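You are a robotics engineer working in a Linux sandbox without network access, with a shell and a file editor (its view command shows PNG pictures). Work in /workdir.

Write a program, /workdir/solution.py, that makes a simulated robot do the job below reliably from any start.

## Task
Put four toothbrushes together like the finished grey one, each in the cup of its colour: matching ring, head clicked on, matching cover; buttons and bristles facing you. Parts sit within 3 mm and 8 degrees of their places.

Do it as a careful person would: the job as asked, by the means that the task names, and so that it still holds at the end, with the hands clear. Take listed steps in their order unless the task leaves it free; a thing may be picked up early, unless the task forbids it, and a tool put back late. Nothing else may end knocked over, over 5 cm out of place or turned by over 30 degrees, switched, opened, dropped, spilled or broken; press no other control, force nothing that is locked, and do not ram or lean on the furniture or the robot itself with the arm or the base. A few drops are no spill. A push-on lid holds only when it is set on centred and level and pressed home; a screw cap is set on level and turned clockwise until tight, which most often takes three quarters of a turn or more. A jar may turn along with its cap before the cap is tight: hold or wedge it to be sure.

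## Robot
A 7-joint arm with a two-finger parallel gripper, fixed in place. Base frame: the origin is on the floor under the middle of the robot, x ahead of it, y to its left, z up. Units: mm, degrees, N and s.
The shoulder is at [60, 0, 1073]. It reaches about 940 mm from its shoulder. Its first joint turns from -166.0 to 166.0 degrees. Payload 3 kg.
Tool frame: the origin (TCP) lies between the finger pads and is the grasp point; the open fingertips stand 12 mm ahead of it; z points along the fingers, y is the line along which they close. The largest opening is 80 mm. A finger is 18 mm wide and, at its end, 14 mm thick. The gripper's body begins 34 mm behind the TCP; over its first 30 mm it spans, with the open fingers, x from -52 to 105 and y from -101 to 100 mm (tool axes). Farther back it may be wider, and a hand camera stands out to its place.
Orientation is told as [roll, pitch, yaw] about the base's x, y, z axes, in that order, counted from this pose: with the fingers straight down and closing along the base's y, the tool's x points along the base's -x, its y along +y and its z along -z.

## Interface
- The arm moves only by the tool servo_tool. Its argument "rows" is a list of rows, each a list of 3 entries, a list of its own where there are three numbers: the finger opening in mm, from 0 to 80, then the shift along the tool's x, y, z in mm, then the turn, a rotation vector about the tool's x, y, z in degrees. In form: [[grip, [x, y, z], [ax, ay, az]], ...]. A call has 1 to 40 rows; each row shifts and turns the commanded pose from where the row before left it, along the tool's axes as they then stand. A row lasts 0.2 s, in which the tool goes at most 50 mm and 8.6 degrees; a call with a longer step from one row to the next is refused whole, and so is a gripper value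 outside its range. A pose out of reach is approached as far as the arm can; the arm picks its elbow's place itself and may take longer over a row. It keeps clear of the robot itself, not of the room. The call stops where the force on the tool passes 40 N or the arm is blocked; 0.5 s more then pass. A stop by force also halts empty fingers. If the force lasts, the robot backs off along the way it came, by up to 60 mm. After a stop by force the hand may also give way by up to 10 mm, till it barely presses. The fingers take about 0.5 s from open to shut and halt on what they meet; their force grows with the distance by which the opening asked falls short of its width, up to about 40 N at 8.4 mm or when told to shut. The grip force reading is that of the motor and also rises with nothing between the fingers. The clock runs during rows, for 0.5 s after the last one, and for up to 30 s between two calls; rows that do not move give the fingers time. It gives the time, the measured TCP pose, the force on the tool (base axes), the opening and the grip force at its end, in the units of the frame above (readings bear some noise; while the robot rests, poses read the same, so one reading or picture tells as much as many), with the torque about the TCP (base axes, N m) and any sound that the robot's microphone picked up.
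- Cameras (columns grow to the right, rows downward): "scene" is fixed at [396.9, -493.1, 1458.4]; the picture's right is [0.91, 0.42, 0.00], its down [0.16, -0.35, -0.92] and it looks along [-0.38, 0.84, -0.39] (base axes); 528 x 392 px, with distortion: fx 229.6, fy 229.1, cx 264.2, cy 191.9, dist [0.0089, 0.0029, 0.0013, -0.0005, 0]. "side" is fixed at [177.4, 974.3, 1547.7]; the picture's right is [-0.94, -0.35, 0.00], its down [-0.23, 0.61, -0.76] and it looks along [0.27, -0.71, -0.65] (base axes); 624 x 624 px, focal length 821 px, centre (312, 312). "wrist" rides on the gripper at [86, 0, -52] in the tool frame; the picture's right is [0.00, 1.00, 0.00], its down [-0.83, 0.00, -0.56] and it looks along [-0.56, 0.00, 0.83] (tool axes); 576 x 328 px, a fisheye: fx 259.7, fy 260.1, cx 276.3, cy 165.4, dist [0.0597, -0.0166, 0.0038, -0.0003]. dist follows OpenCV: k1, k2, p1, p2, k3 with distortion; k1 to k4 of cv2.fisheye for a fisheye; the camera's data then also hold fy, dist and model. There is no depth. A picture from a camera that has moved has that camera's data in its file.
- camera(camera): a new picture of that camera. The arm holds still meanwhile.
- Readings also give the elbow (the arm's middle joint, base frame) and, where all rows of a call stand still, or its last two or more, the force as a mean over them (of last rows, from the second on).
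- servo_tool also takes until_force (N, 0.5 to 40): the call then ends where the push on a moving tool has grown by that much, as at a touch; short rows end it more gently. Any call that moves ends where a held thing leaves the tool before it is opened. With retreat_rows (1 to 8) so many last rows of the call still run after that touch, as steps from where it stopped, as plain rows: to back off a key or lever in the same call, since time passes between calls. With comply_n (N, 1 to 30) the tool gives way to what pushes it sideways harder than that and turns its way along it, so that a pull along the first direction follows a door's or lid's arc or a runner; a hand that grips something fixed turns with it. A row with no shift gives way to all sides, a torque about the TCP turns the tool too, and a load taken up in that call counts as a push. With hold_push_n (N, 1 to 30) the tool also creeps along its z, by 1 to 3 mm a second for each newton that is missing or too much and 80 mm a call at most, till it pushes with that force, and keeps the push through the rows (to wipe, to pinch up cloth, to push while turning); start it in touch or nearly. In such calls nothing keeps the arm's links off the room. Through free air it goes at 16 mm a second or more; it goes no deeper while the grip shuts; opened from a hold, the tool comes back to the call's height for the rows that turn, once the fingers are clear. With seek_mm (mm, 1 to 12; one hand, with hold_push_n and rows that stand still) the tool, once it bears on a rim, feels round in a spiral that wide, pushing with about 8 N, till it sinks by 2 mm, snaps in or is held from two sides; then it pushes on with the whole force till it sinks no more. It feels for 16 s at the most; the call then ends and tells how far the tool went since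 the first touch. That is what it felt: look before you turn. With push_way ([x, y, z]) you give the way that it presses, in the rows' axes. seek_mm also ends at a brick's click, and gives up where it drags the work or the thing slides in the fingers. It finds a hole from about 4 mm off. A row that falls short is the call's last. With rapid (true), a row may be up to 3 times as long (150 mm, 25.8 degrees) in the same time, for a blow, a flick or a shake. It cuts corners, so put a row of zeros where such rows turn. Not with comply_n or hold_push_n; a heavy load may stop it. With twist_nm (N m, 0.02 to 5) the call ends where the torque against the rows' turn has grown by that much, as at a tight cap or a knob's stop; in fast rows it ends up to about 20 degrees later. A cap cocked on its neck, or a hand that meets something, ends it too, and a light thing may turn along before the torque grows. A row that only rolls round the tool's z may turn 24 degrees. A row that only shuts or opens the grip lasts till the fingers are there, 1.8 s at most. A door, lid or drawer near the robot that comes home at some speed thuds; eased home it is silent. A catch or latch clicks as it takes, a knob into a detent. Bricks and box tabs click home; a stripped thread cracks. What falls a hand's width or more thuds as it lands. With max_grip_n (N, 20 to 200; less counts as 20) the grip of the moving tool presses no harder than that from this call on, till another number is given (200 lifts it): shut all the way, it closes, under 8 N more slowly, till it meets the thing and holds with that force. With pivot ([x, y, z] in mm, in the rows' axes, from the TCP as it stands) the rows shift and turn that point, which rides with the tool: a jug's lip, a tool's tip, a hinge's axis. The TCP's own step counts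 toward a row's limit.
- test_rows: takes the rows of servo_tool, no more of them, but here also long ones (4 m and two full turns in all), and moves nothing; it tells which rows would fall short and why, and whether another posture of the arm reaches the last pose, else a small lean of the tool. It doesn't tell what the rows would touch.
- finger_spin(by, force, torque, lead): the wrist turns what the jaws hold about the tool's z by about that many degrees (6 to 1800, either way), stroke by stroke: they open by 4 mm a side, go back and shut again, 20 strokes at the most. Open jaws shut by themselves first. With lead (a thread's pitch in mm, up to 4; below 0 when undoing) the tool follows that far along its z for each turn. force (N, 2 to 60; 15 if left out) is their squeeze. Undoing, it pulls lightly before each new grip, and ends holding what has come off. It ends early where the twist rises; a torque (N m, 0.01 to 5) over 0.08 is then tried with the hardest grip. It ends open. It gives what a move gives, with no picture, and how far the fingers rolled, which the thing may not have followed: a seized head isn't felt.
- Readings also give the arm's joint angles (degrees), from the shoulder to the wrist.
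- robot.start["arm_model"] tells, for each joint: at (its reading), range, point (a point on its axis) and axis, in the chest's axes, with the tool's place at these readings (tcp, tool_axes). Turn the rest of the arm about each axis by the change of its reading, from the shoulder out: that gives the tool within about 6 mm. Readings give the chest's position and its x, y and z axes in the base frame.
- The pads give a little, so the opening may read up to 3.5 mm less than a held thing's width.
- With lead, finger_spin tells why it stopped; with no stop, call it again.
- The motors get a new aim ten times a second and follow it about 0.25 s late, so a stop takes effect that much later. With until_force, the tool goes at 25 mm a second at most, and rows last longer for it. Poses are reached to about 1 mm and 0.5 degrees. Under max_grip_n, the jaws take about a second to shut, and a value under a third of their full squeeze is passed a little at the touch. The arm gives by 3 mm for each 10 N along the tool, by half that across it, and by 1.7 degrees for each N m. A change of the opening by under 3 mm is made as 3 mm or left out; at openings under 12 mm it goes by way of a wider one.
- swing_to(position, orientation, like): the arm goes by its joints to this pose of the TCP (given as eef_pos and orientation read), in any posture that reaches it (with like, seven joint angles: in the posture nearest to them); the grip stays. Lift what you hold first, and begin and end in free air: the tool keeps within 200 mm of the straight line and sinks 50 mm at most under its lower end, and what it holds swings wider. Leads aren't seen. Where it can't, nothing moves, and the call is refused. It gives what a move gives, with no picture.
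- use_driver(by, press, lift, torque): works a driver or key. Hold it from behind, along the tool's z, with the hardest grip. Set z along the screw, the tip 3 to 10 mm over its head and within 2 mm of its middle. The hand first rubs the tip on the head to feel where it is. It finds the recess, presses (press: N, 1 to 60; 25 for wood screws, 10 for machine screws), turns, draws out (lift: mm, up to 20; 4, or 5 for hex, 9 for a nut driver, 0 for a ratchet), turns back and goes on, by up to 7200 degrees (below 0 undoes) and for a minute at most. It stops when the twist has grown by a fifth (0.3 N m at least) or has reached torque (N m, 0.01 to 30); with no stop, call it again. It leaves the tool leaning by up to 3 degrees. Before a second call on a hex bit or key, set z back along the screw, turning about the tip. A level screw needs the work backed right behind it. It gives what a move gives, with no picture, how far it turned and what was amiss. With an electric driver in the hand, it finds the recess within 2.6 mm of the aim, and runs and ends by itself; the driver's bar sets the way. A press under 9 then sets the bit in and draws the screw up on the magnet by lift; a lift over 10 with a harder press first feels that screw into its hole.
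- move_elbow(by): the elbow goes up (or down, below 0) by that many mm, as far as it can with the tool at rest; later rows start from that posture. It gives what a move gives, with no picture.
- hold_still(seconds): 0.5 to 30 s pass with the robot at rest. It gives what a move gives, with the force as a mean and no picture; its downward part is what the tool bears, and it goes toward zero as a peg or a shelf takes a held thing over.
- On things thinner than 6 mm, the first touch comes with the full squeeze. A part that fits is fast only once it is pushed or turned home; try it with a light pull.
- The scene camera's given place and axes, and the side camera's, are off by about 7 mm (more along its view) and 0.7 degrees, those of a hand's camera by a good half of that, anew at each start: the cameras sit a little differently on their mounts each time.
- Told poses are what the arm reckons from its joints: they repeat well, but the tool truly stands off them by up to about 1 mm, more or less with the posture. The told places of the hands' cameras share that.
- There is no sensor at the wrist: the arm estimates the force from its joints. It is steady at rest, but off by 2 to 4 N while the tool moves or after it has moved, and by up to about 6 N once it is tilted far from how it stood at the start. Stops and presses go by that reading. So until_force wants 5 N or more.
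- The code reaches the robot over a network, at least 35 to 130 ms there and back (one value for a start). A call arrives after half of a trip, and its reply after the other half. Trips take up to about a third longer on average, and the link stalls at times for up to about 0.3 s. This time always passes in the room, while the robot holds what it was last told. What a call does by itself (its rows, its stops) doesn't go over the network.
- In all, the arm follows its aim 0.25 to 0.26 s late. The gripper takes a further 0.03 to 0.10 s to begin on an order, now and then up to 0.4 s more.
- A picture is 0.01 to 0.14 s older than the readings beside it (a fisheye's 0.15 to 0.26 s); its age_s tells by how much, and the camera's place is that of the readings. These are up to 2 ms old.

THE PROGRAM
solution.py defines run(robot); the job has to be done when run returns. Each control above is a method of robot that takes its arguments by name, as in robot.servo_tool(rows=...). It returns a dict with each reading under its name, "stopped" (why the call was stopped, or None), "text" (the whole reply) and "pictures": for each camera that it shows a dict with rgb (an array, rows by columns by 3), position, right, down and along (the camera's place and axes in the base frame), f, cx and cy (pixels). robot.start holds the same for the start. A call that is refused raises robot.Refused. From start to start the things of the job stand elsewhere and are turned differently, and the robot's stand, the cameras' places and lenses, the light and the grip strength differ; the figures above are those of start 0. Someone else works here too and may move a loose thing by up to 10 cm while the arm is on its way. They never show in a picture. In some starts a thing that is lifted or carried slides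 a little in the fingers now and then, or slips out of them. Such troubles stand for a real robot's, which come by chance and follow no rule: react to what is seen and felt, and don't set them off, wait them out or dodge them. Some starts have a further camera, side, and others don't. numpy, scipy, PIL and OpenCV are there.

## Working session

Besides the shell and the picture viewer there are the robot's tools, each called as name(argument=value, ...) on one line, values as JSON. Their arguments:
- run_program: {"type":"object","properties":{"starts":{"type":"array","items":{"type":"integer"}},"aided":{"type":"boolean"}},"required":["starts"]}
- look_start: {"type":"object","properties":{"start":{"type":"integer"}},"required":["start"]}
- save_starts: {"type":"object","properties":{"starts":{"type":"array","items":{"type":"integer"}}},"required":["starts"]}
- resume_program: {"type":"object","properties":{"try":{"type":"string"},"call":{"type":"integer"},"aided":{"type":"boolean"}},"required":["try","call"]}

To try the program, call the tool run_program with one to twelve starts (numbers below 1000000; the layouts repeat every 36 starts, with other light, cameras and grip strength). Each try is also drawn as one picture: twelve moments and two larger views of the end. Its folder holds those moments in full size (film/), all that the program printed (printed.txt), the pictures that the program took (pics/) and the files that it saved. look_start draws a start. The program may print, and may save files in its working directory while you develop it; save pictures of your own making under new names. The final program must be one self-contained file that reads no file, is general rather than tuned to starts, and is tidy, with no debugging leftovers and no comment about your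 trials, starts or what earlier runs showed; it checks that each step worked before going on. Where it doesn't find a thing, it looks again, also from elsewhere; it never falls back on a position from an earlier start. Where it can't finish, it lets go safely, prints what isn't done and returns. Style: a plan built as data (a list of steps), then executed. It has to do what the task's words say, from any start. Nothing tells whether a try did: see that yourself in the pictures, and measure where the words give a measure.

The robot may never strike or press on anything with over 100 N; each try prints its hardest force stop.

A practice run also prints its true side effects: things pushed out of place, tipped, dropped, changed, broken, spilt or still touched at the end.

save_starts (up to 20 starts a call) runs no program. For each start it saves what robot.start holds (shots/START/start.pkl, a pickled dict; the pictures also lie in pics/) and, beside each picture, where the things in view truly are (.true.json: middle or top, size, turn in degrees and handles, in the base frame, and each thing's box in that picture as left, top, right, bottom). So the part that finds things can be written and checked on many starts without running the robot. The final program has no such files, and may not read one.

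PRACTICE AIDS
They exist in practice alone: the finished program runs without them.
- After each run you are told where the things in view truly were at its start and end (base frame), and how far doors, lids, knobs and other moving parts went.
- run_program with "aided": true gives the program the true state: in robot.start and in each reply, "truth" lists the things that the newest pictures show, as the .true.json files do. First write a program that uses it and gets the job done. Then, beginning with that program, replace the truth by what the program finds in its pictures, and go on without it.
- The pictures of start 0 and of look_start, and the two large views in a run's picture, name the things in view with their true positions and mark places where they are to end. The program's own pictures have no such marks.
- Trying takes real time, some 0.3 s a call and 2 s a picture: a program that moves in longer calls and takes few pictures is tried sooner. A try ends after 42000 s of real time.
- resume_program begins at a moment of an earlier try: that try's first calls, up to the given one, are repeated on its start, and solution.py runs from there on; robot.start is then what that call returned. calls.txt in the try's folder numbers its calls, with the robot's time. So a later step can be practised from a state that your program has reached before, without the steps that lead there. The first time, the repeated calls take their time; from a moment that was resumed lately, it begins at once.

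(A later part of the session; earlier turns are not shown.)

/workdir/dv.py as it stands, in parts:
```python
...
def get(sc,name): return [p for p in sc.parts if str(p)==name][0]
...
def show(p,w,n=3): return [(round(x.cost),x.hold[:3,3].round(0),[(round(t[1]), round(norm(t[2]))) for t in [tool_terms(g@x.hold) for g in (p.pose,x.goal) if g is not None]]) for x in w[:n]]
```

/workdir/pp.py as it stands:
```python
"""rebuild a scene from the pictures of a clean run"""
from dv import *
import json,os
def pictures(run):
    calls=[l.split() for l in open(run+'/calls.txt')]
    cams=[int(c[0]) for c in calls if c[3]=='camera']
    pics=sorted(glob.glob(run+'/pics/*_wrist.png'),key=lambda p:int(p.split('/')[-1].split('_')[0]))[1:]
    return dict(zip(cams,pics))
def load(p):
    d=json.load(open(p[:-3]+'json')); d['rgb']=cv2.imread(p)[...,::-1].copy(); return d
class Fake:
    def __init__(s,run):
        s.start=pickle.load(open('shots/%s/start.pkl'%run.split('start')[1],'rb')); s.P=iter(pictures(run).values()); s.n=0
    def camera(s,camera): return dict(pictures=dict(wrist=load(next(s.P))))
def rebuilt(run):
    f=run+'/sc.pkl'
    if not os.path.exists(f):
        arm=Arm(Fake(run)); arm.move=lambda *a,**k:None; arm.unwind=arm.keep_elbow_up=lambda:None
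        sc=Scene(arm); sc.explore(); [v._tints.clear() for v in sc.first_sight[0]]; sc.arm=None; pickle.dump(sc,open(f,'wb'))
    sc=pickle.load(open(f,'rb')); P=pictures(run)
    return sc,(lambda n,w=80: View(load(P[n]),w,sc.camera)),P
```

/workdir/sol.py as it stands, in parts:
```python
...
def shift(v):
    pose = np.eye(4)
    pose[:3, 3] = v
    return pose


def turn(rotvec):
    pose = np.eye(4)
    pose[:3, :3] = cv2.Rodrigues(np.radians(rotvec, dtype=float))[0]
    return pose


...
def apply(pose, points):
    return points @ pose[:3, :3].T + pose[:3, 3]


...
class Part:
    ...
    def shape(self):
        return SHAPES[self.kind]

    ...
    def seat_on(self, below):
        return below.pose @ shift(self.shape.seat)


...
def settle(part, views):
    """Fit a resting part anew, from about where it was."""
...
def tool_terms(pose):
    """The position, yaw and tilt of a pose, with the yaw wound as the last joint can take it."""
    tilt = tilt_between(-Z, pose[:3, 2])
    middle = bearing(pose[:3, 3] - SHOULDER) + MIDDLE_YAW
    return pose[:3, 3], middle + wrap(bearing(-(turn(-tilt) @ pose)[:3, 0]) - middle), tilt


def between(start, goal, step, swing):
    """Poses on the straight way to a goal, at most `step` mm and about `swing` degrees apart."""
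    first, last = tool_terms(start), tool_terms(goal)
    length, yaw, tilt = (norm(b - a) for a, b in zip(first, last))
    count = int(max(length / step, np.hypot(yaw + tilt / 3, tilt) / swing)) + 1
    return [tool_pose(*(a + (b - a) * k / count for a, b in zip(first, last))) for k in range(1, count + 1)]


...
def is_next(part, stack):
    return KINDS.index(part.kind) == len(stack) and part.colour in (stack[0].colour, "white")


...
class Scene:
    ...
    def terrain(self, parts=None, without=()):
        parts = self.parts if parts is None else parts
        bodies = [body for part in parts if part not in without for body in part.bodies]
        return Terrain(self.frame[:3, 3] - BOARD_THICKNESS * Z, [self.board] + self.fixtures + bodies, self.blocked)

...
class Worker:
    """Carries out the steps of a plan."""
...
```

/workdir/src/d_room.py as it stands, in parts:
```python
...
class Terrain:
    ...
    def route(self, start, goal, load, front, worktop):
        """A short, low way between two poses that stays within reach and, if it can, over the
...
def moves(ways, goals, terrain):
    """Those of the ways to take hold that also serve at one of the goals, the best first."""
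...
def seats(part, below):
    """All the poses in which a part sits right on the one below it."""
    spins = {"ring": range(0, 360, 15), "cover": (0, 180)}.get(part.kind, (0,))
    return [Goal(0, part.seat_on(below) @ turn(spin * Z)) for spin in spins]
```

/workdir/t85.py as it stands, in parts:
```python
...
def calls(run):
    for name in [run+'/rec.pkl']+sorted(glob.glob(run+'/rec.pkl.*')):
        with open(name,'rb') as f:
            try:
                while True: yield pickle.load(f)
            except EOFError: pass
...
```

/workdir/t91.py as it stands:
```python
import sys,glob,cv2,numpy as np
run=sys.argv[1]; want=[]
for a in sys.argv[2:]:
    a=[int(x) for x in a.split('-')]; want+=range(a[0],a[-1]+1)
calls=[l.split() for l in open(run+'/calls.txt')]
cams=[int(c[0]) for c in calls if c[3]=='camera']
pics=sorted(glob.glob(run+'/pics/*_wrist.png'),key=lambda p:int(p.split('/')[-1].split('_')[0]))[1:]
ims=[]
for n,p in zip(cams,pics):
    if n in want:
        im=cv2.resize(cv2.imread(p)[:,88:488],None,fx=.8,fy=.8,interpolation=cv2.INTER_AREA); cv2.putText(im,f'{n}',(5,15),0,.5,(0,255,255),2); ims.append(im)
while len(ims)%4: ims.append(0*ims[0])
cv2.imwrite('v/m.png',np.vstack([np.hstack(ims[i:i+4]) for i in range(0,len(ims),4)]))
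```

run_program(starts=[3087,3088,3089,3090,3091,3092,3093,3094,3095,3096,3097,3098])

```text
start 3087: the program ran to its end; ended at 844 s after 433 calls; force stops 0; side effects: none; picture: runs/063_start3087/film.png
truly, at the start (base frame, mm): toothbrush handle middle [545.0, 508.0, 950.0], turned -46.0 degrees; marker ring middle [438.0, 622.0, 864.0], turned -106.0 degrees; bristle cover middle [426.0, 337.0, 874.0], turned -164.0 degrees; toothbrush handle middle [506.0, 548.0, 950.0], turned -46.0 degrees; marker ring middle [394.0, 569.0, 864.0], turned 130.0 degrees; bristle cover middle [487.0, 424.0, 882.0], turned 28.0 degrees; toothbrush handle middle [467.0, 588.0, 950.0], turned -46.0 degrees; marker ring middle [318.0, 440.0, 864.0], turned -121.0 degrees; bristle cover middle [407.0, 437.0, 882.0], turned 20.0 degrees; toothbrush handle middle [584.0, 467.0, 950.0], turned -46.0 degrees; marker ring middle [515.0, 287.0, 864.0], turned -153.0 degrees; bristle cover middle [640.0, 445.0, 874.0], turned 131.0 degrees; brush head middle [428.0, 550.0, 910.0], turned -46.0 degrees; brush head middle [467.0, 510.0, 910.0], turned -46.0 degrees; brush head middle [506.0, 470.0, 910.0], turned -46.0 degrees; brush head middle [545.0, 429.0, 910.0], turned -46.0 degrees
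truly, at the end (base frame, mm): toothbrush handle middle [597.0, 349.0, 958.0], turned -45.0 degrees; marker ring middle [598.0, 349.0, 1015.0], turned -109.0 degrees; bristle cover middle [594.0, 347.0, 1092.0], turned -45.0 degrees; toothbrush handle middle [633.0, 314.0, 958.0], turned -45.0 degrees; marker ring middle [632.0, 315.0, 1015.0], turned 85.0 degrees; bristle cover middle [630.0, 312.0, 1092.0], turned 135.0 degrees; toothbrush handle middle [668.0, 280.0, 958.0], turned -44.0 degrees; marker ring middle [669.0, 280.0, 1015.0], turned -75.0 degrees; bristle cover middle [665.0, 277.0, 1092.0], turned 135.0 degrees; toothbrush handle middle [703.0, 244.0, 958.0], turned -45.0 degrees; marker ring middle [703.0, 243.0, 1015.0], turned -138.0 degrees; bristle cover middle [700.0, 241.0, 1092.0], turned -46.0 degrees; brush head middle [595.0, 348.0, 1062.0], turned -45.0 degrees; brush head middle [631.0, 312.0, 1062.0], turned -45.0 degrees; brush head middle [666.0, 278.0, 1062.0], turned -45.0 degrees; brush head middle [701.0, 242.0, 1062.0], turned -45.0 degrees
Setback in set aside blue cover - the fingers closed to 0 mm
Setback in fit on teal ring - the arm fell short (stopped in row 11: the held thing left the tool; the commanded pose is now the measured one)

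start 3088: the program ran to its end; ended at 833 s after 444 calls; force stops 0; side effects: none; picture: runs/063_start3088/film.png
truly, at the start (base frame, mm): toothbrush handle middle [538.0, 435.0, 950.0], turned -45.0 degrees; marker ring middle [550.0, 196.0, 864.0], turned -18.0 degrees; bristle cover middle [405.0, 282.0, 874.0], turned -88.0 degrees; toothbrush handle middle [499.0, 474.0, 950.0], turned -45.0 degrees; marker ring middle [373.0, 337.0, 864.0], turned 117.0 degrees; bristle cover middle [371.0, 487.0, 877.0], turned -96.0 degrees; toothbrush handle middle [459.0, 514.0, 950.0], turned -45.0 degrees; marker ring middle [338.0, 444.0, 864.0], turned -11.0 degrees; bristle cover middle [645.0, 356.0, 874.0], turned -167.0 degrees; toothbrush handle middle [578.0, 395.0, 950.0], turned -45.0 degrees; marker ring middle [323.0, 394.0, 869.0], turned -5.0 degrees; bristle cover middle [576.0, 152.0, 874.0], turned 153.0 degrees; brush head middle [420.0, 476.0, 910.0], turned -45.0 degrees; brush head middle [460.0, 436.0, 910.0], turned -45.0 degrees; brush head middle [500.0, 396.0, 910.0], turned -45.0 degrees; brush head middle [539.0, 357.0, 910.0], turned -45.0 degrees
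truly, at the end (base frame, mm): toothbrush handle middle [597.0, 279.0, 958.0], turned -44.0 degrees; marker ring middle [597.0, 278.0, 1015.0], turned 42.0 degrees; bristle cover middle [595.0, 276.0, 1092.0], turned -45.0 degrees; toothbrush handle middle [632.0, 244.0, 958.0], turned -45.0 degrees; marker ring middle [633.0, 244.0, 1015.0], turned 73.0 degrees; bristle cover middle [630.0, 241.0, 1092.0], turned -45.0 degrees; toothbrush handle middle [668.0, 209.0, 958.0], turned -45.0 degrees; marker ring middle [668.0, 209.0, 1015.0], turned -56.0 degrees; bristle cover middle [665.0, 206.0, 1092.0], turned 136.0 degrees; toothbrush handle middle [703.0, 173.0, 958.0], turned -45.0 degrees; marker ring middle [704.0, 173.0, 1015.0], turned 35.0 degrees; bristle cover middle [700.0, 170.0, 1092.0], turned 135.0 degrees; brush head middle [596.0, 277.0, 1062.0], turned -45.0 degrees; brush head middle [630.0, 242.0, 1062.0], turned -45.0 degrees; brush head middle [666.0, 207.0, 1062.0], turned -45.0 degrees; brush head middle [701.0, 172.0, 1062.0], turned -45.0 degrees
Setback in set aside pink cover - something is in the way of the fingers

start 3089: the program ran to its end; ended at 776 s after 411 calls; force stops 0; side effects: none; picture: runs/063_start3089/film.png
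truly, at the start (base frame, mm): toothbrush handle middle [432.0, 541.0, 950.0], turned -45.0 degrees; marker ring middle [313.0, 415.0, 872.0], turned -46.0 degrees; bristle cover middle [230.0, 459.0, 874.0], turned 136.0 degrees; toothbrush handle middle [392.0, 581.0, 950.0], turned -45.0 degrees; marker ring middle [457.0, 269.0, 864.0], turned 34.0 degrees; bristle cover middle [207.0, 532.0, 874.0], turned 10.0 degrees; toothbrush handle middle [353.0, 620.0, 950.0], turned -45.0 degrees; marker ring middle [424.0, 316.0, 864.0], turned -26.0 degrees; bristle cover middle [603.0, 398.0, 874.0], turned 91.0 degrees; toothbrush handle middle [471.0, 502.0, 950.0], turned -45.0 degrees; marker ring middle [283.0, 514.0, 872.0], turned -127.0 degrees; bristle cover middle [524.0, 479.0, 874.0], turned 84.0 degrees; brush head middle [314.0, 582.0, 910.0], turned -45.0 degrees; brush head middle [354.0, 542.0, 910.0], turned -45.0 degrees; brush head middle [393.0, 503.0, 910.0], turned -45.0 degrees; brush head middle [433.0, 463.0, 910.0], turned -45.0 degrees
truly, at the end (base frame, mm): toothbrush handle middle [491.0, 385.0, 958.0], turned -45.0 degrees; marker ring middle [491.0, 386.0, 1015.0], turned -24.0 degrees; bristle cover middle [487.0, 382.0, 1092.0], turned 135.0 degrees; toothbrush handle middle [526.0, 350.0, 958.0], turned -45.0 degrees; marker ring middle [526.0, 351.0, 1015.0], turned 68.0 degrees; bristle cover middle [524.0, 347.0, 1092.0], turned 136.0 degrees; toothbrush handle middle [562.0, 314.0, 958.0], turned -45.0 degrees; marker ring middle [562.0, 314.0, 1015.0], turned 5.0 degrees; bristle cover middle [560.0, 311.0, 1092.0], turned 135.0 degrees; toothbrush handle middle [597.0, 280.0, 958.0], turned -45.0 degrees; marker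 ring middle [597.0, 280.0, 1015.0], turned -97.0 degrees; bristle cover middle [595.0, 276.0, 1092.0], turned 135.0 degrees; brush head middle [489.0, 383.0, 1062.0], turned -45.0 degrees; brush head middle [524.0, 349.0, 1062.0], turned -45.0 degrees; brush head middle [560.0, 312.0, 1062.0], turned -45.0 degrees; brush head middle [595.0, 278.0, 1062.0], turned -45.0 degrees
Setback in set aside blue cover - something is in the way of the fingers

start 3090: the program ran to its end; ended at 683 s after 356 calls; force stops 0; side effects: none; picture: runs/063_start3090/film.png
truly, at the start (base frame, mm): toothbrush handle middle [503.0, 470.0, 950.0], turned -45.0 degrees; marker ring middle [356.0, 331.0, 864.0], turned 32.0 degrees; bristle cover middle [438.0, 378.0, 882.0], turned -165.0 degrees; toothbrush handle middle [463.0, 510.0, 950.0], turned -45.0 degrees; marker ring middle [454.0, 318.0, 872.0], turned -174.0 degrees; bristle cover middle [377.0, 375.0, 882.0], turned 175.0 degrees; toothbrush handle middle [423.0, 550.0, 950.0], turned -45.0 degrees; marker ring middle [316.0, 499.0, 864.0], turned 25.0 degrees; bristle cover middle [284.0, 421.0, 874.0], turned -136.0 degrees; toothbrush handle middle [542.0, 431.0, 950.0], turned -45.0 degrees; marker ring middle [650.0, 345.0, 864.0], turned -5.0 degrees; bristle cover middle [377.0, 558.0, 874.0], turned 41.0 degrees; brush head middle [385.0, 511.0, 910.0], turned -45.0 degrees; brush head middle [424.0, 471.0, 910.0], turned -45.0 degrees; brush head middle [464.0, 432.0, 910.0], turned -45.0 degrees; brush head middle [504.0, 392.0, 910.0], turned -45.0 degrees
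truly, at the end (base frame, mm): toothbrush handle middle [562.0, 315.0, 958.0], turned -45.0 degrees; marker ring middle [563.0, 315.0, 1015.0], turned 75.0 degrees; bristle cover middle [559.0, 312.0, 1092.0], turned -45.0 degrees; toothbrush handle middle [597.0, 280.0, 958.0], turned -45.0 degrees; marker ring middle [598.0, 280.0, 1015.0], turned 142.0 degrees; bristle cover middle [595.0, 276.0, 1092.0], turned -45.0 degrees; toothbrush handle middle [633.0, 244.0, 958.0], turned -45.0 degrees; marker ring middle [633.0, 245.0, 1015.0], turned -17.0 degrees; bristle cover middle [630.0, 241.0, 1092.0], turned -45.0 degrees; toothbrush handle middle [668.0, 209.0, 958.0], turned -45.0 degrees; marker ring middle [669.0, 209.0, 1015.0], turned -66.0 degrees; bristle cover middle [666.0, 206.0, 1092.0], turned -45.0 degrees; brush head middle [560.0, 313.0, 1062.0], turned -45.0 degrees; brush head middle [595.0, 278.0, 1062.0], turned -45.0 degrees; brush head middle [632.0, 243.0, 1062.0], turned -45.0 degrees; brush head middle [666.0, 207.0, 1062.0], turned -45.0 degrees

start 3091: the program ran to its end; ended at 704 s after 367 calls; force stops 0; side effects: none; picture: runs/063_start3091/film.png
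truly, at the start (base frame, mm): toothbrush handle middle [467.0, 576.0, 950.0], turned -45.0 degrees; marker ring middle [520.0, 309.0, 864.0], turned -46.0 degrees; bristle cover middle [374.0, 472.0, 882.0], turned -5.0 degrees; toothbrush handle middle [428.0, 616.0, 950.0], turned -45.0 degrees; marker ring middle [307.0, 628.0, 864.0], turned -105.0 degrees; bristle cover middle [425.0, 485.0, 882.0], turned -168.0 degrees; toothbrush handle middle [388.0, 656.0, 950.0], turned -45.0 degrees; marker ring middle [475.0, 332.0, 864.0], turned 171.0 degrees; bristle cover middle [388.0, 378.0, 874.0], turned -82.0 degrees; toothbrush handle middle [507.0, 537.0, 950.0], turned -45.0 degrees; marker ring middle [363.0, 554.0, 872.0], turned 97.0 degrees; bristle cover middle [266.0, 508.0, 874.0], turned -153.0 degrees; brush head middle [349.0, 617.0, 910.0], turned -45.0 degrees; brush head middle [389.0, 578.0, 910.0], turned -45.0 degrees; brush head middle [429.0, 538.0, 910.0], turned -45.0 degrees; brush head middle [468.0, 498.0, 910.0], turned -45.0 degrees
truly, at the end (base frame, mm): toothbrush handle middle [527.0, 421.0, 958.0], turned -45.0 degrees; marker ring middle [527.0, 422.0, 1015.0], turned -23.0 degrees; bristle cover middle [524.0, 418.0, 1092.0], turned 135.0 degrees; toothbrush handle middle [561.0, 385.0, 958.0], turned -45.0 degrees; marker ring middle [562.0, 386.0, 1015.0], turned -146.0 degrees; bristle cover middle [559.0, 382.0, 1092.0], turned -47.0 degrees; toothbrush handle middle [598.0, 351.0, 958.0], turned -45.0 degrees; marker ring middle [598.0, 351.0, 1015.0], turned -109.0 degrees; bristle cover middle [595.0, 347.0, 1092.0], turned -44.0 degrees; toothbrush handle middle [632.0, 314.0, 958.0], turned -45.0 degrees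; marker ring middle [632.0, 314.0, 1015.0], turned -53.0 degrees; bristle cover middle [629.0, 312.0, 1092.0], turned -45.0 degrees; brush head middle [525.0, 419.0, 1062.0], turned -45.0 degrees; brush head middle [560.0, 384.0, 1062.0], turned -45.0 degrees; brush head middle [596.0, 349.0, 1062.0], turned -44.0 degrees; brush head middle [630.0, 313.0, 1062.0], turned -45.0 degrees
Setback in fit on pink handle - the arm fell short (out of reach)

start 3092: the program ran to its end; ended at 1417 s after 857 calls; force stops 0; side effects: tb cover yellow on the floor; picture: runs/063_start3092/film.png
truly, at the start (base frame, mm): toothbrush handle middle [538.0, 577.0, 950.0], turned -45.0 degrees; marker ring middle [451.0, 535.0, 872.0], turned -36.0 degrees; bristle cover middle [312.0, 519.0, 874.0], turned 11.0 degrees; toothbrush handle middle [498.0, 616.0, 950.0], turned -45.0 degrees; marker ring middle [470.0, 373.0, 864.0], turned 54.0 degrees; bristle cover middle [346.0, 570.0, 882.0], turned -112.0 degrees; toothbrush handle middle [459.0, 656.0, 950.0], turned -45.0 degrees; marker ring middle [391.0, 437.0, 864.0], turned 29.0 degrees; bristle cover middle [650.0, 502.0, 874.0], turned -36.0 degrees; toothbrush handle middle [577.0, 537.0, 950.0], turned -45.0 degrees; marker ring middle [493.0, 483.0, 872.0], turned 114.0 degrees; bristle cover middle [528.0, 366.0, 874.0], turned 100.0 degrees; brush head middle [420.0, 617.0, 910.0], turned -45.0 degrees; brush head middle [460.0, 578.0, 910.0], turned -45.0 degrees; brush head middle [499.0, 538.0, 910.0], turned -45.0 degrees; brush head middle [539.0, 498.0, 910.0], turned -45.0 degrees
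truly, at the end (base frame, mm): toothbrush handle middle [597.0, 420.0, 958.0], turned -45.0 degrees; marker ring middle [597.0, 421.0, 1015.0], turned -170.0 degrees; bristle cover middle [594.0, 417.0, 1092.0], turned 135.0 degrees; toothbrush handle middle [632.0, 386.0, 958.0], turned -45.0 degrees; marker ring middle [632.0, 386.0, 1015.0], turned 85.0 degrees; bristle cover middle [629.0, 383.0, 1092.0], turned -46.0 degrees; toothbrush handle middle [668.0, 350.0, 958.0], turned -46.0 degrees; marker ring middle [668.0, 350.0, 1015.0], turned 74.0 degrees; bristle cover middle [-11.0, -714.0, 10.0], turned -75.0 degrees; toothbrush handle middle [703.0, 315.0, 958.0], turned -45.0 degrees; marker ring middle [703.0, 315.0, 1015.0], turned 55.0 degrees; bristle cover middle [700.0, 312.0, 1092.0], turned 135.0 degrees; brush head middle [595.0, 418.0, 1062.0], turned -45.0 degrees; brush head middle [630.0, 384.0, 1062.0], turned -45.0 degrees; brush head middle [666.0, 348.0, 1062.0], turned -45.0 degrees; brush head middle [701.0, 313.0, 1062.0], turned -45.0 degrees
Setback in set aside yellow cover - it is not where it was
Setback in fit on yellow cover - the arm fell short (stopped in row 8: the held thing left the tool; the commanded pose is now the measured one)
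Not done: the yellow brush lacks its cover.

start 3093: the program ran to its end; ended at 826 s after 435 calls; force stops 0; side effects: none; picture: runs/063_start3093/film.png
truly, at the start (base frame, mm): toothbrush handle middle [538.0, 576.0, 950.0], turned -45.0 degrees; marker ring middle [688.0, 482.0, 864.0], turned 141.0 degrees; bristle cover middle [491.0, 342.0, 874.0], turned 55.0 degrees; toothbrush handle middle [499.0, 616.0, 950.0], turned -45.0 degrees; marker ring middle [491.0, 479.0, 872.0], turned -5.0 degrees; bristle cover middle [424.0, 482.0, 882.0], turned 42.0 degrees; toothbrush handle middle [459.0, 655.0, 950.0], turned -45.0 degrees; marker ring middle [586.0, 320.0, 864.0], turned -78.0 degrees; bristle cover middle [380.0, 542.0, 882.0], turned -43.0 degrees; toothbrush handle middle [578.0, 537.0, 950.0], turned -45.0 degrees; marker ring middle [311.0, 519.0, 864.0], turned -158.0 degrees; bristle cover middle [349.0, 480.0, 874.0], turned -160.0 degrees; brush head middle [420.0, 617.0, 910.0], turned -45.0 degrees; brush head middle [460.0, 577.0, 910.0], turned -45.0 degrees; brush head middle [500.0, 538.0, 910.0], turned -45.0 degrees; brush head middle [539.0, 498.0, 910.0], turned -45.0 degrees
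truly, at the end (base frame, mm): toothbrush handle middle [597.0, 420.0, 958.0], turned -50.0 degrees; marker ring middle [597.0, 421.0, 1015.0], turned -55.0 degrees; bristle cover middle [594.0, 417.0, 1092.0], turned 135.0 degrees; toothbrush handle middle [633.0, 386.0, 958.0], turned -45.0 degrees; marker ring middle [632.0, 386.0, 1015.0], turned 55.0 degrees; bristle cover middle [629.0, 383.0, 1092.0], turned 137.0 degrees; toothbrush handle middle [668.0, 350.0, 958.0], turned -46.0 degrees; marker ring middle [668.0, 350.0, 1015.0], turned -60.0 degrees; bristle cover middle [665.0, 348.0, 1092.0], turned -45.0 degrees; toothbrush handle middle [703.0, 315.0, 958.0], turned -45.0 degrees; marker ring middle [702.0, 315.0, 1015.0], turned -126.0 degrees; bristle cover middle [701.0, 311.0, 1092.0], turned -45.0 degrees; brush head middle [595.0, 418.0, 1062.0], turned -45.0 degrees; brush head middle [631.0, 384.0, 1062.0], turned -45.0 degrees; brush head middle [666.0, 348.0, 1062.0], turned -45.0 degrees; brush head middle [701.0, 313.0, 1062.0], turned -45.0 degrees
Setback in fit on teal handle - it slid in the fingers
Setback in fit on pink cover - it is not where it was

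start 3094: the program ran to its end; ended at 729 s after 380 calls; force stops 0; side effects: none; picture: runs/063_start3094/film.png
truly, at the start (base frame, mm): toothbrush handle middle [573.0, 541.0, 950.0], turned -45.0 degrees; marker ring middle [587.0, 276.0, 864.0], turned 70.0 degrees; bristle cover middle [395.0, 431.0, 874.0], turned 26.0 degrees; toothbrush handle middle [534.0, 581.0, 950.0], turned -45.0 degrees; marker ring middle [699.0, 471.0, 864.0], turned -118.0 degrees; bristle cover middle [414.0, 486.0, 882.0], turned 102.0 degrees; toothbrush handle middle [494.0, 620.0, 950.0], turned -45.0 degrees; marker ring middle [414.0, 552.0, 872.0], turned 10.0 degrees; bristle cover middle [552.0, 308.0, 874.0], turned -90.0 degrees; toothbrush handle middle [613.0, 501.0, 950.0], turned -45.0 degrees; marker ring middle [356.0, 533.0, 869.0], turned -128.0 degrees; bristle cover middle [467.0, 357.0, 874.0], turned -30.0 degrees; brush head middle [456.0, 582.0, 910.0], turned -45.0 degrees; brush head middle [495.0, 542.0, 910.0], turned -45.0 degrees; brush head middle [535.0, 502.0, 910.0], turned -45.0 degrees; brush head middle [575.0, 463.0, 910.0], turned -45.0 degrees
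truly, at the end (base frame, mm): toothbrush handle middle [633.0, 385.0, 958.0], turned -44.0 degrees; marker ring middle [632.0, 385.0, 1015.0], turned 158.0 degrees; bristle cover middle [630.0, 382.0, 1092.0], turned 137.0 degrees; toothbrush handle middle [668.0, 350.0, 958.0], turned -44.0 degrees; marker ring middle [669.0, 349.0, 1015.0], turned -112.0 degrees; bristle cover middle [665.0, 347.0, 1092.0], turned 135.0 degrees; toothbrush handle middle [703.0, 315.0, 958.0], turned -45.0 degrees; marker ring middle [703.0, 315.0, 1015.0], turned 116.0 degrees; bristle cover middle [700.0, 313.0, 1092.0], turned -45.0 degrees; toothbrush handle middle [739.0, 279.0, 958.0], turned -45.0 degrees; marker ring middle [739.0, 278.0, 1015.0], turned -164.0 degrees; bristle cover middle [736.0, 276.0, 1092.0], turned 135.0 degrees; brush head middle [631.0, 384.0, 1062.0], turned -45.0 degrees; brush head middle [667.0, 348.0, 1062.0], turned -45.0 degrees; brush head middle [702.0, 313.0, 1062.0], turned -45.0 degrees; brush head middle [737.0, 277.0, 1062.0], turned -45.0 degrees

start 3095: the program ran to its end; ended at 2036 s after 1226 calls; force stops 0; side effects: tb cover blue on the floor; picture: runs/063_start3095/film.png
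truly, at the start (base frame, mm): toothbrush handle middle [538.0, 577.0, 950.0], turned -45.0 degrees; marker ring middle [440.0, 432.0, 872.0], turned 28.0 degrees; bristle cover middle [683.0, 459.0, 874.0], turned 117.0 degrees; toothbrush handle middle [498.0, 616.0, 950.0], turned -45.0 degrees; marker ring middle [539.0, 366.0, 864.0], turned 141.0 degrees; bristle cover middle [413.0, 500.0, 882.0], turned -39.0 degrees; toothbrush handle middle [459.0, 656.0, 950.0], turned -45.0 degrees; marker ring middle [327.0, 548.0, 872.0], turned -112.0 degrees; bristle cover middle [581.0, 333.0, 874.0], turned -92.0 degrees; toothbrush handle middle [577.0, 537.0, 950.0], turned -45.0 degrees; marker ring middle [564.0, 270.0, 864.0], turned 40.0 degrees; bristle cover middle [384.0, 465.0, 874.0], turned -75.0 degrees; brush head middle [420.0, 617.0, 910.0], turned -45.0 degrees; brush head middle [460.0, 578.0, 910.0], turned -45.0 degrees; brush head middle [499.0, 538.0, 910.0], turned -45.0 degrees; brush head middle [539.0, 498.0, 910.0], turned -45.0 degrees
truly, at the end (base frame, mm): toothbrush handle middle [598.0, 420.0, 958.0], turned -46.0 degrees; marker ring middle [598.0, 420.0, 1015.0], turned 59.0 degrees; bristle cover middle [594.0, 418.0, 1092.0], turned 134.0 degrees; toothbrush handle middle [632.0, 386.0, 958.0], turned -45.0 degrees; marker ring middle [632.0, 385.0, 1015.0], turned -141.0 degrees; bristle cover middle [630.0, 382.0, 1092.0], turned -45.0 degrees; toothbrush handle middle [667.0, 350.0, 958.0], turned -45.0 degrees; marker ring middle [667.0, 349.0, 1015.0], turned -112.0 degrees; bristle cover middle [665.0, 347.0, 1092.0], turned 135.0 degrees; toothbrush handle middle [704.0, 315.0, 958.0], turned -44.0 degrees;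 marker ring middle [704.0, 315.0, 1015.0], turned 71.0 degrees; bristle cover middle [929.0, -9.0, 9.0], turned -105.0 degrees; brush head middle [596.0, 419.0, 1062.0], turned -45.0 degrees; brush head middle [631.0, 384.0, 1062.0], turned -45.0 degrees; brush head middle [666.0, 348.0, 1062.0], turned -45.0 degrees; brush head middle [702.0, 313.0, 1062.0], turned -45.0 degrees
Setback in fit on blue handle - it slid in the fingers
Setback in fit on teal handle - it slid in the fingers
Setback in fit on blue cover - the arm fell short (stopped in row 6: the held thing left the tool; the commanded pose is now the measured one)
Setback in fit on white head - the arm fell short (stopped in row 9: the held thing left the tool; the commanded pose is now the measured one)
Setback in set aside white head - it slipped out of the fingers
Setback in fit on white head - it is not where it was
Setback in set aside white head - it is not where it was
Not done: the blue brush lacks its cover.

start 3096: the program ran to its end; ended at 706 s after 370 calls; force stops 0; side effects: none; picture: runs/063_start3096/film.png
truly, at the start (base frame, mm): toothbrush handle middle [467.0, 576.0, 950.0], turned -45.0 degrees; marker ring middle [259.0, 501.0, 864.0], turned 136.0 degrees; bristle cover middle [447.0, 329.0, 874.0], turned -87.0 degrees; toothbrush handle middle [428.0, 616.0, 950.0], turned -45.0 degrees; marker ring middle [338.0, 438.0, 864.0], turned -66.0 degrees; bristle cover middle [572.0, 529.0, 874.0], turned 83.0 degrees; toothbrush handle middle [388.0, 655.0, 950.0], turned -45.0 degrees; marker ring middle [288.0, 530.0, 872.0], turned -20.0 degrees; bristle cover middle [291.0, 465.0, 874.0], turned 68.0 degrees; toothbrush handle middle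 [507.0, 537.0, 950.0], turned -45.0 degrees; marker ring middle [496.0, 605.0, 864.0], turned -107.0 degrees; bristle cover middle [600.0, 478.0, 874.0], turned 116.0 degrees; brush head middle [350.0, 617.0, 910.0], turned -45.0 degrees; brush head middle [389.0, 577.0, 910.0], turned -45.0 degrees; brush head middle [429.0, 538.0, 910.0], turned -45.0 degrees; brush head middle [468.0, 498.0, 910.0], turned -45.0 degrees
truly, at the end (base frame, mm): toothbrush handle middle [526.0, 421.0, 958.0], turned -44.0 degrees; marker ring middle [526.0, 421.0, 1015.0], turned 167.0 degrees; bristle cover middle [524.0, 418.0, 1092.0], turned -45.0 degrees; toothbrush handle middle [562.0, 385.0, 958.0], turned -45.0 degrees; marker ring middle [562.0, 385.0, 1015.0], turned -127.0 degrees; bristle cover middle [558.0, 382.0, 1092.0], turned 135.0 degrees; toothbrush handle middle [598.0, 351.0, 958.0], turned -45.0 degrees; marker ring middle [598.0, 351.0, 1015.0], turned -24.0 degrees; bristle cover middle [595.0, 348.0, 1092.0], turned 136.0 degrees; toothbrush handle middle [632.0, 314.0, 958.0], turned -44.0 degrees; marker ring middle [632.0, 314.0, 1015.0], turned 103.0 degrees; bristle cover middle [629.0, 311.0, 1092.0], turned 136.0 degrees; brush head middle [560.0, 383.0, 1062.0], turned -45.0 degrees; brush head middle [596.0, 349.0, 1062.0], turned -45.0 degrees; brush head middle [631.0, 312.0, 1062.0], turned -44.0 degrees; brush head middle [525.0, 419.0, 1062.0], turned -45.0 degrees

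start 3097: the program ran to its end; ended at 731 s after 381 calls; force stops 1, the hardest at 40 N; side effects: none; picture: runs/063_start3097/film.png
truly, at the start (base frame, mm): toothbrush handle middle [467.0, 506.0, 950.0], turned -45.0 degrees; marker ring middle [299.0, 414.0, 864.0], turned 89.0 degrees; bristle cover middle [304.0, 475.0, 882.0], turned 122.0 degrees; toothbrush handle middle [428.0, 545.0, 950.0], turned -45.0 degrees; marker ring middle [517.0, 511.0, 864.0], turned -134.0 degrees; bristle cover middle [266.0, 494.0, 882.0], turned 33.0 degrees; toothbrush handle middle [388.0, 585.0, 950.0], turned -45.0 degrees; marker ring middle [621.0, 366.0, 864.0], turned 142.0 degrees; bristle cover middle [511.0, 409.0, 873.0], turned -104.0 degrees; toothbrush handle middle [507.0, 466.0, 950.0], turned -45.0 degrees; marker ring middle [397.0, 429.0, 872.0], turned -40.0 degrees; bristle cover middle [414.0, 301.0, 874.0], turned 92.0 degrees; brush head middle [349.0, 546.0, 910.0], turned -45.0 degrees; brush head middle [389.0, 507.0, 910.0], turned -45.0 degrees; brush head middle [429.0, 467.0, 910.0], turned -45.0 degrees; brush head middle [468.0, 428.0, 910.0], turned -45.0 degrees
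truly, at the end (base frame, mm): toothbrush handle middle [527.0, 350.0, 958.0], turned -45.0 degrees; marker ring middle [527.0, 351.0, 1015.0], turned 148.0 degrees; bristle cover middle [524.0, 347.0, 1092.0], turned 135.0 degrees; toothbrush handle middle [562.0, 314.0, 958.0], turned -45.0 degrees; marker ring middle [562.0, 315.0, 1015.0], turned 76.0 degrees; bristle cover middle [559.0, 312.0, 1092.0], turned -45.0 degrees; toothbrush handle middle [598.0, 280.0, 958.0], turned -45.0 degrees; marker ring middle [597.0, 280.0, 1015.0], turned -158.0 degrees; bristle cover middle [595.0, 276.0, 1092.0], turned -45.0 degrees; toothbrush handle middle [632.0, 245.0, 958.0], turned -45.0 degrees; marker ring middle [633.0, 244.0, 1015.0], turned -66.0 degrees; bristle cover middle [630.0, 242.0, 1092.0], turned 135.0 degrees; brush head middle [525.0, 349.0, 1062.0], turned -45.0 degrees; brush head middle [560.0, 313.0, 1062.0], turned -45.0 degrees; brush head middle [596.0, 278.0, 1062.0], turned -45.0 degrees; brush head middle [630.0, 243.0, 1062.0], turned -45.0 degrees

start 3098: the program ran to its end; ended at 763 s after 411 calls; force stops 0; side effects: none; picture: runs/063_start3098/film.png
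truly, at the start (base frame, mm): toothbrush handle middle [503.0, 470.0, 950.0], turned -45.0 degrees; marker ring middle [410.0, 402.0, 872.0], turned 4.0 degrees; bristle cover middle [395.0, 308.0, 870.0], turned -69.0 degrees; toothbrush handle middle [463.0, 510.0, 950.0], turned -45.0 degrees; marker ring middle [468.0, 324.0, 872.0], turned -180.0 degrees; bristle cover middle [344.0, 347.0, 874.0], turned -131.0 degrees; toothbrush handle middle [423.0, 550.0, 950.0], turned -45.0 degrees; marker ring middle [486.0, 243.0, 864.0], turned 57.0 degrees; bristle cover middle [509.0, 212.0, 874.0], turned -62.0 degrees; toothbrush handle middle [542.0, 431.0, 950.0], turned -45.0 degrees; marker ring middle [330.0, 472.0, 872.0], turned -126.0 degrees; bristle cover middle [628.0, 402.0, 874.0], turned 73.0 degrees; brush head middle [385.0, 511.0, 910.0], turned -45.0 degrees; brush head middle [424.0, 471.0, 910.0], turned -45.0 degrees; brush head middle [464.0, 432.0, 910.0], turned -45.0 degrees; brush head middle [504.0, 392.0, 910.0], turned -45.0 degrees
truly, at the end (base frame, mm): toothbrush handle middle [562.0, 315.0, 958.0], turned -45.0 degrees; marker ring middle [563.0, 315.0, 1015.0], turned 64.0 degrees; bristle cover middle [559.0, 312.0, 1092.0], turned 136.0 degrees; toothbrush handle middle [597.0, 279.0, 958.0], turned -44.0 degrees; marker ring middle [597.0, 278.0, 1015.0], turned 136.0 degrees; bristle cover middle [594.0, 276.0, 1092.0], turned -44.0 degrees; toothbrush handle middle [632.0, 244.0, 958.0], turned -46.0 degrees; marker ring middle [633.0, 244.0, 1015.0], turned 72.0 degrees; bristle cover middle [630.0, 241.0, 1092.0], turned -46.0 degrees; toothbrush handle middle [667.0, 209.0, 958.0], turned -41.0 degrees; marker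 ring middle [668.0, 210.0, 1015.0], turned -156.0 degrees; bristle cover middle [664.0, 207.0, 1092.0], turned -45.0 degrees; brush head middle [560.0, 313.0, 1062.0], turned -45.0 degrees; brush head middle [595.0, 277.0, 1062.0], turned -44.0 degrees; brush head middle [631.0, 242.0, 1062.0], turned -45.0 degrees; brush head middle [666.0, 207.0, 1062.0], turned -45.0 degrees
Setback in fit on pink cover - it does not go on
```

```bash
cd /workdir; diff clean.py solution.py && echo same; cat > pat.sh <<'E'
awk '{printf "%s", ($4=="camera"? " c" $1 " ": ($4=="test_rows"? " T" $1 " ":"."))}' $1/calls.txt | sed -E 's/( c[0-9]+ \.){6,}/ [survey] /g' | tr -s ' ' | fold -w 220; echo
E
sh pat.sh runs/063_start3092; sh pat.sh runs/063_start3095
```

```text
same
.. [survey] c39 T40 . c42 . c44 .... c49 . c51 .... c56 T57 . c59 . c61 .. [survey] c90 T91 . c93 . c95 .... c100 . c102 ..... T108 . c110 . c112 .... c117 . c119 .... c124 T125 . c127 . c129 .... c134 . c136 .... c141 T
142 .. c145 . c147 .... c152 . c154 .... c159 T160 . c162 . c164 .... c169 . c171 .... c176 . c178 T179 . c181 . c183 .... c188 . c190 ...... c197 T198 . c200 . c202 .... c207 . c209 .... c214 T215 . c217 . c219 .... c22
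4 . c226 .... c231 . c233 T234 . c236 . c238 .... c243 . c245 ...... c252 T253 . c255 . c257 .... c262 . c264 ... c268 ...... c275 T276 . c278 . c280 .... c285 . c287 .... c292 . c294 T295 . c297 . c299 .... c304 . c306 
...... c313 T314 . c316 . c318 .... c323 ..... [survey] c357 T358 . c360 . c362 .... c367 . c369 ...... c376 T377 . c379 . c381 .... c386 . c388 .... c393 T394 . c396 . c398 .... c403 . c405 .... c410 .... c415 .. [surve
y] . [survey] . [survey] . [survey] . [survey] . [survey] . [survey] . [survey] . [survey] . [survey] . [survey] . [survey] . [survey] . [survey] . [survey] 
.. [survey] c39 T40 . c42 . c44 .... c49 . c51 ..... T57 . c59 . c61 .......... [survey] c98 T99 . c101 . c103 .... c108 . c110 .... c115 T116 . c118 . c120 .... c125 . c127 .... c132 T133 . c135 . c137 .... c142 . c144 
.... c149 T150 . c152 . c154 .... c159 . c161 .... c166 T167 . c169 . c171 .... c176 . c178 .... c183 . c185 T186 . c188 . c190 .... c195 . c197 ...... c204 T205 . c207 . c209 .......... [survey] c246 T247 . c249 . c251 
.... c256 . c258 .... c263 T264 . c266 . c268 .... c273 .. c276 .... c281 . c283 T284 . c286 . c288 .... c293 . c295 ...... c302 T303 . c305 . c307 .... c312 ..... [survey] c344 T345 . c347 . c349 .... c354 . c356 .... c
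361 . c363 T364 . c366 . c368 .... c373 . c375 ...... c382 T383 . c385 . c387 .... c392 . c394 .... c399 . c401 T402 . c404 . c406 .... c411 ..... [survey] c443 T444 . c446 . c448 . c450 . c452 .... c457 . c459 ... c463 
.... [survey] c496 T497 . c499 . c501 .. [survey] . c525 . c527 . c529 . c531 T532 . c534 . c536 .... c541 . c543 .... c548 T549 . c551 . c553 . c555 . c557 .... c562 . c564 ...... [survey] c597 T598 . c600 . c602 . c604
 . c606 .. [survey] c635 T636 . c638 . c640 . c642 .. c645 .... c650 . c652 ......... [survey] c690 T691 . c693 . c695 .... c700 . c702 ...... c709 T710 . c712 . c714 .... c719 . c721 .... c726 .. [survey] . [survey] . [
survey] . [survey] . [survey] . [survey] . [survey] . [survey] . [survey] . [survey] . [survey] . [survey] . [survey] . [survey] . [survey] . [survey] . [survey] 
```

save_starts(starts=[3092,3095,3098,3087,3088,3089])

```text
shots/3092: start.pkl, pics/000_scene.true.json, pics/000_wrist.true.json, pics/000_side.true.json
shots/3095: start.pkl, pics/000_scene.true.json, pics/000_wrist.true.json, pics/000_side.true.json
shots/3098: start.pkl, pics/000_scene.true.json, pics/000_wrist.true.json, pics/000_side.true.json
shots/3087: start.pkl, pics/000_scene.true.json, pics/000_wrist.true.json, pics/000_side.true.json
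shots/3088: start.pkl, pics/000_scene.true.json, pics/000_wrist.true.json, pics/000_side.true.json
shots/3089: start.pkl, pics/000_scene.true.json, pics/000_wrist.true.json, pics/000_side.true.json
```

```bash
cd /workdir && python t91.py runs/063_start3092 316-331 && cp v/m.png v/m1.png && python t91.py runs/063_start3095 305-320 && python - <<'E'
import cv2,numpy as np
a,b=cv2.imread('v/m1.png'),cv2.imread('v/m.png')
h=a.shape[0]//2
f=lambda a: np.hstack([a[:h,320:],a[h:,:320]])
cv2.imwrite('v/m.png',np.vstack([f(a),f(b)]))
E
sed -n 322,329p runs/063_start3092/calls.txt | tr '\n' ';'; sed -n 311,318p runs/063_start3095/calls.txt | tr '\n' ';'
cat > t96.py <<'E'
from pp import *
def staged(run,lv):
    sc,V,P=rebuilt(run)
    for c,n in zip(('blue','yellow','pink','teal'),map(int,lv)):
        st=sc.stacks[c]
        for k in range(n):
            p=min((p for p in sc.loose if is_next(p,st)),key=lambda p:norm(p.foot-st[0].foot)); sc.loose.remove(p); p.pose=p.seat_on(st[-1]); st.append(p)
    return sc,V,P
if __name__=='__main__':
  for run,lv,col,ns in (('runs/063_start3092','4331','yellow',(316,318,323)),('runs/063_start3095','3321','blue',(305,307,312))):
    sc,V,P=staged(run,lv); p=get(sc,col+' cover'); t=V(ns[1]).tool
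    if norm((p.foot-t[:3,3])[:2])>10: p.pose=shift((*t[:2,3],sc.frame[2,3]))@turn(tool_terms(t)[1]*Z)
    settle(p,[V(n,33) for n in ns[:2]]); st=sc.stacks[col]
    ms=sc.moves(p,seats(p,st[-1]),st); print(run,show(p,ms),tool_terms(V(ns[2]).tool)); m=ms[0]
    w=Worker(Fake(run)); w.scene=sc; w.arm.reading=dict(w.arm.reading,gripper_width=20.7); w.arm.grip=0; w.held,w.hold=p,m.hold; sc.loose.remove(p)
    R=sc.terrain().route(V(ns[2]).tool,shift(50*Z)@m.goal@m.hold,w.load(),-sc.frame[:3,1],sc.worktop)
    F=inv(sc.frame)
    print(' cups',[apply(F,s[0].foot).round(0) for s in sc.stacks.values()],'\n board',apply(F,sc.board).round(0).tolist(),'front',apply(F,sc.worktop)[:,1].min())
    poses=[V(ns[2]).tool]
    for g in R:
        if len(poses)==1 or not np.allclose(poses[-1],g): poses+=between(poses[-1],g,40,8)+[g]
    print([(k,*apply(F,q[:3,3]).round(0).tolist(),round(tool_terms(q)[1])) for k,q in enumerate(poses)])
E
python t96.py 2>&1 | grep -v -e Deprec -e pickle
```

```text
322 624.6 s servo_tool;323 624.6 s camera;324 626.8 s servo_tool;325 628.2 s servo_tool;326 629.8 s servo_tool;327 632.0 s servo_tool;328 635.8 s servo_tool;329 635.9 s camera;311 600.4 s servo_tool;312 600.5 s camera;313 602.4 s servo_tool;314 603.8 s servo_tool;315 605.3 s servo_tool;316 607.8 s servo_tool;317 610.0 s servo_tool;318 610.0 s camera;runs/063_start3092 [(7, array([-0.,  0., 16.]), [(150, 0), (135, 0)]), (7, array([-0.,  0., 16.]), [(150, 0), (-45, 0)]), (7, array([-0.,  0., 16.]), [(-30, 0), (135, 0)])] (array([462.37, 446.57, 933.54]), 149.5242680204408, array([-0.17, -0.02,  0.  ]))
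 cups [array([207., -34.,   8.]), array([157., -34.,   8.]), array([107., -34.,   8.]), array([ 57., -34.,   8.])] 
 board [[-233.0, -140.0, 0.0], [-13.0, -140.0, 0.0], [-13.0, 42.0, 0.0], [-233.0, 42.0, 0.0]] front -169.79481354302243
[(0, -57.0, -111.0, 66.0, 150), (1, -57.0, -111.0, 66.0, 150), (2, -57.0, -111.0, 66.0, 150), (3, -43.0, -106.0, 101.0, 149), (4, -29.0, -102.0, 136.0, 148), (5, -16.0, -97.0, 170.0, 147), (6, -2.0, -92.0, 205.0, 146), (7, -2.0, -92.0, 205.0, 146), (8, 27.0, -83.0, 229.0, 144), (9, 57.0, -73.0, 253.0, 142), (10, 86.0, -63.0, 277.0, 140), (11, 86.0, -63.0, 277.0, 140), (12, 121.0, -51.0, 277.0, 137), (13, 157.0, -39.0, 277.0, 135), (14, 157.0, -39.0, 277.0, 135), (15, 157.0, -39.0, 276.0, 135), (16, 157.0, -39.0, 276.0, 135)]
runs/063_start3095 [(17, array([ 0.,  0., 23.]), [(15, 0), (45, 0)]), (18, array([ 0.,  0., 23.]), [(195, 0), (45, 0)]), (19, array([ 0.,  0., 26.]), [(105, 0), (135, 0)])] (array([383.82, 495.48, 932.12]), 14.996929017384716, array([-0.24,  0.19,  0.  ]))
 cups [array([207., -33.,   9.]), array([157., -33.,   9.]), array([107., -34.,   9.]), array([ 57., -34.,   9.])] 
 board [[-233.0, -142.0, 0.0], [-13.0, -142.0, 0.0], [-13.0, 36.0, 0.0], [-233.0, 36.0, 0.0]] front -164.4161503640977
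[(0, -147.0, -132.0, 64.0, 15), (1, -147.0, -132.0, 77.0, 15), (2, -147.0, -132.0, 77.0, 15), (3, -116.0, -124.0, 100.0, 18), (4, -86.0, -116.0, 123.0, 20), (5, -55.0, -108.0, 146.0, 23), (6, -25.0, -100.0, 169.0, 25), (7, 6.0, -92.0, 192.0, 28), (8, 36.0, -84.0, 215.0, 31), (9, 67.0, -76.0, 238.0, 33), (10, 98.0, -67.0, 262.0, 36), (11, 128.0, -59.0, 285.0, 38), (12, 128.0, -59.0, 285.0, 38), (13, 154.0, -52.0, 285.0, 41), (14, 181.0, -45.0, 285.0, 43), (15, 207.0, -38.0, 285.0, 45), (16, 207.0, -38.0, 285.0, 45), (17, 207.0, -38.0, 283.0, 45), (18, 207.0, -38.0, 283.0, 45)]
```

View /workdir/v/m.png

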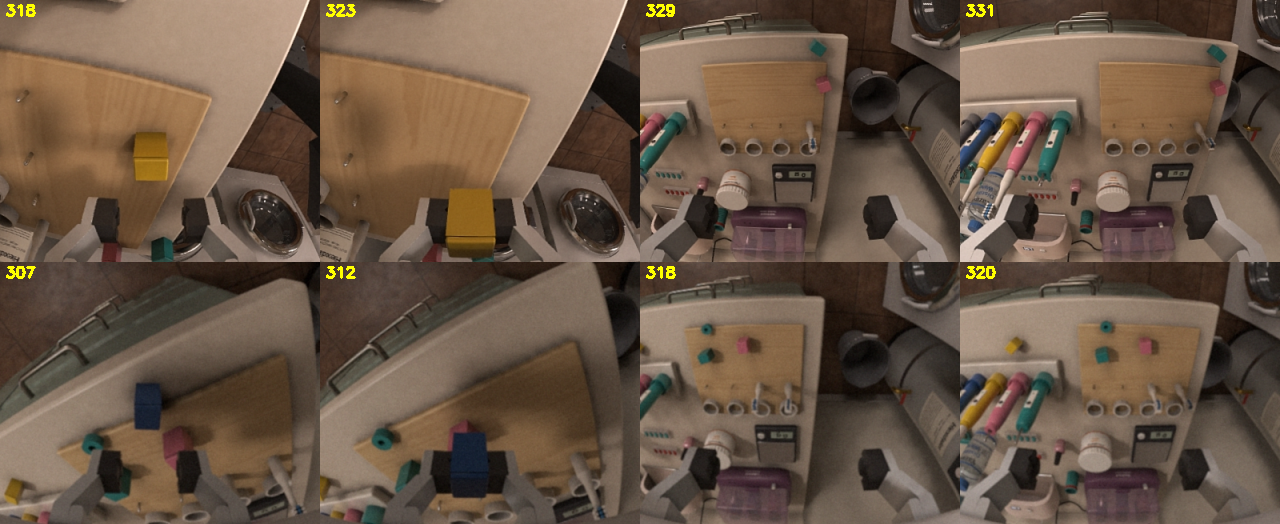

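```bash
cd /workdir; cat hack_drop.py; grep -l -i -e "left the tool" t*.py; ls runs/*/rec.pkl | wc -l; df -h /workdir | tail -1
```

```text
# dev only: let one long part fall early in its carry
_send0=Arm._send; _lift0=Worker.lift; _st={}
def _lift(w):
    if 'rng' not in _st:
        r=_st['rng']=np.random.default_rng(int(w.arm.robot.start['pictures']['wrist']['rgb'].sum())+SALT)
        _st['kind']=r.choice(KINDS_TO_DROP); _st['left']=int(r.integers(4))
    if w.held.kind==_st['kind']:
        _st['left']-=1
    _lift0(w)
    if _st['left']==-1: _st['armed']=True; _st['left']=-5
def _send(a,rows,**kw):
    if _st.get('armed') and len(rows)>6:
        _st['armed']=False; k=int(len(rows)*_st['rng'].uniform(.05,.55)); print('   DROP',_st['kind'],k,len(rows))
        _send0(a,rows[:k]+[[a.opening+5]+r[1:] for r in rows[k:k+3]]); _send0(a,a._still(3)); a.reading=dict(a.reading,stopped='the held thing left the tool'); return True
    return _send0(a,rows,**kw)
Arm._send=_send; Worker.lift=_lift
t35.py
93
/dev/vda        252G   13G   69G  16% /
```

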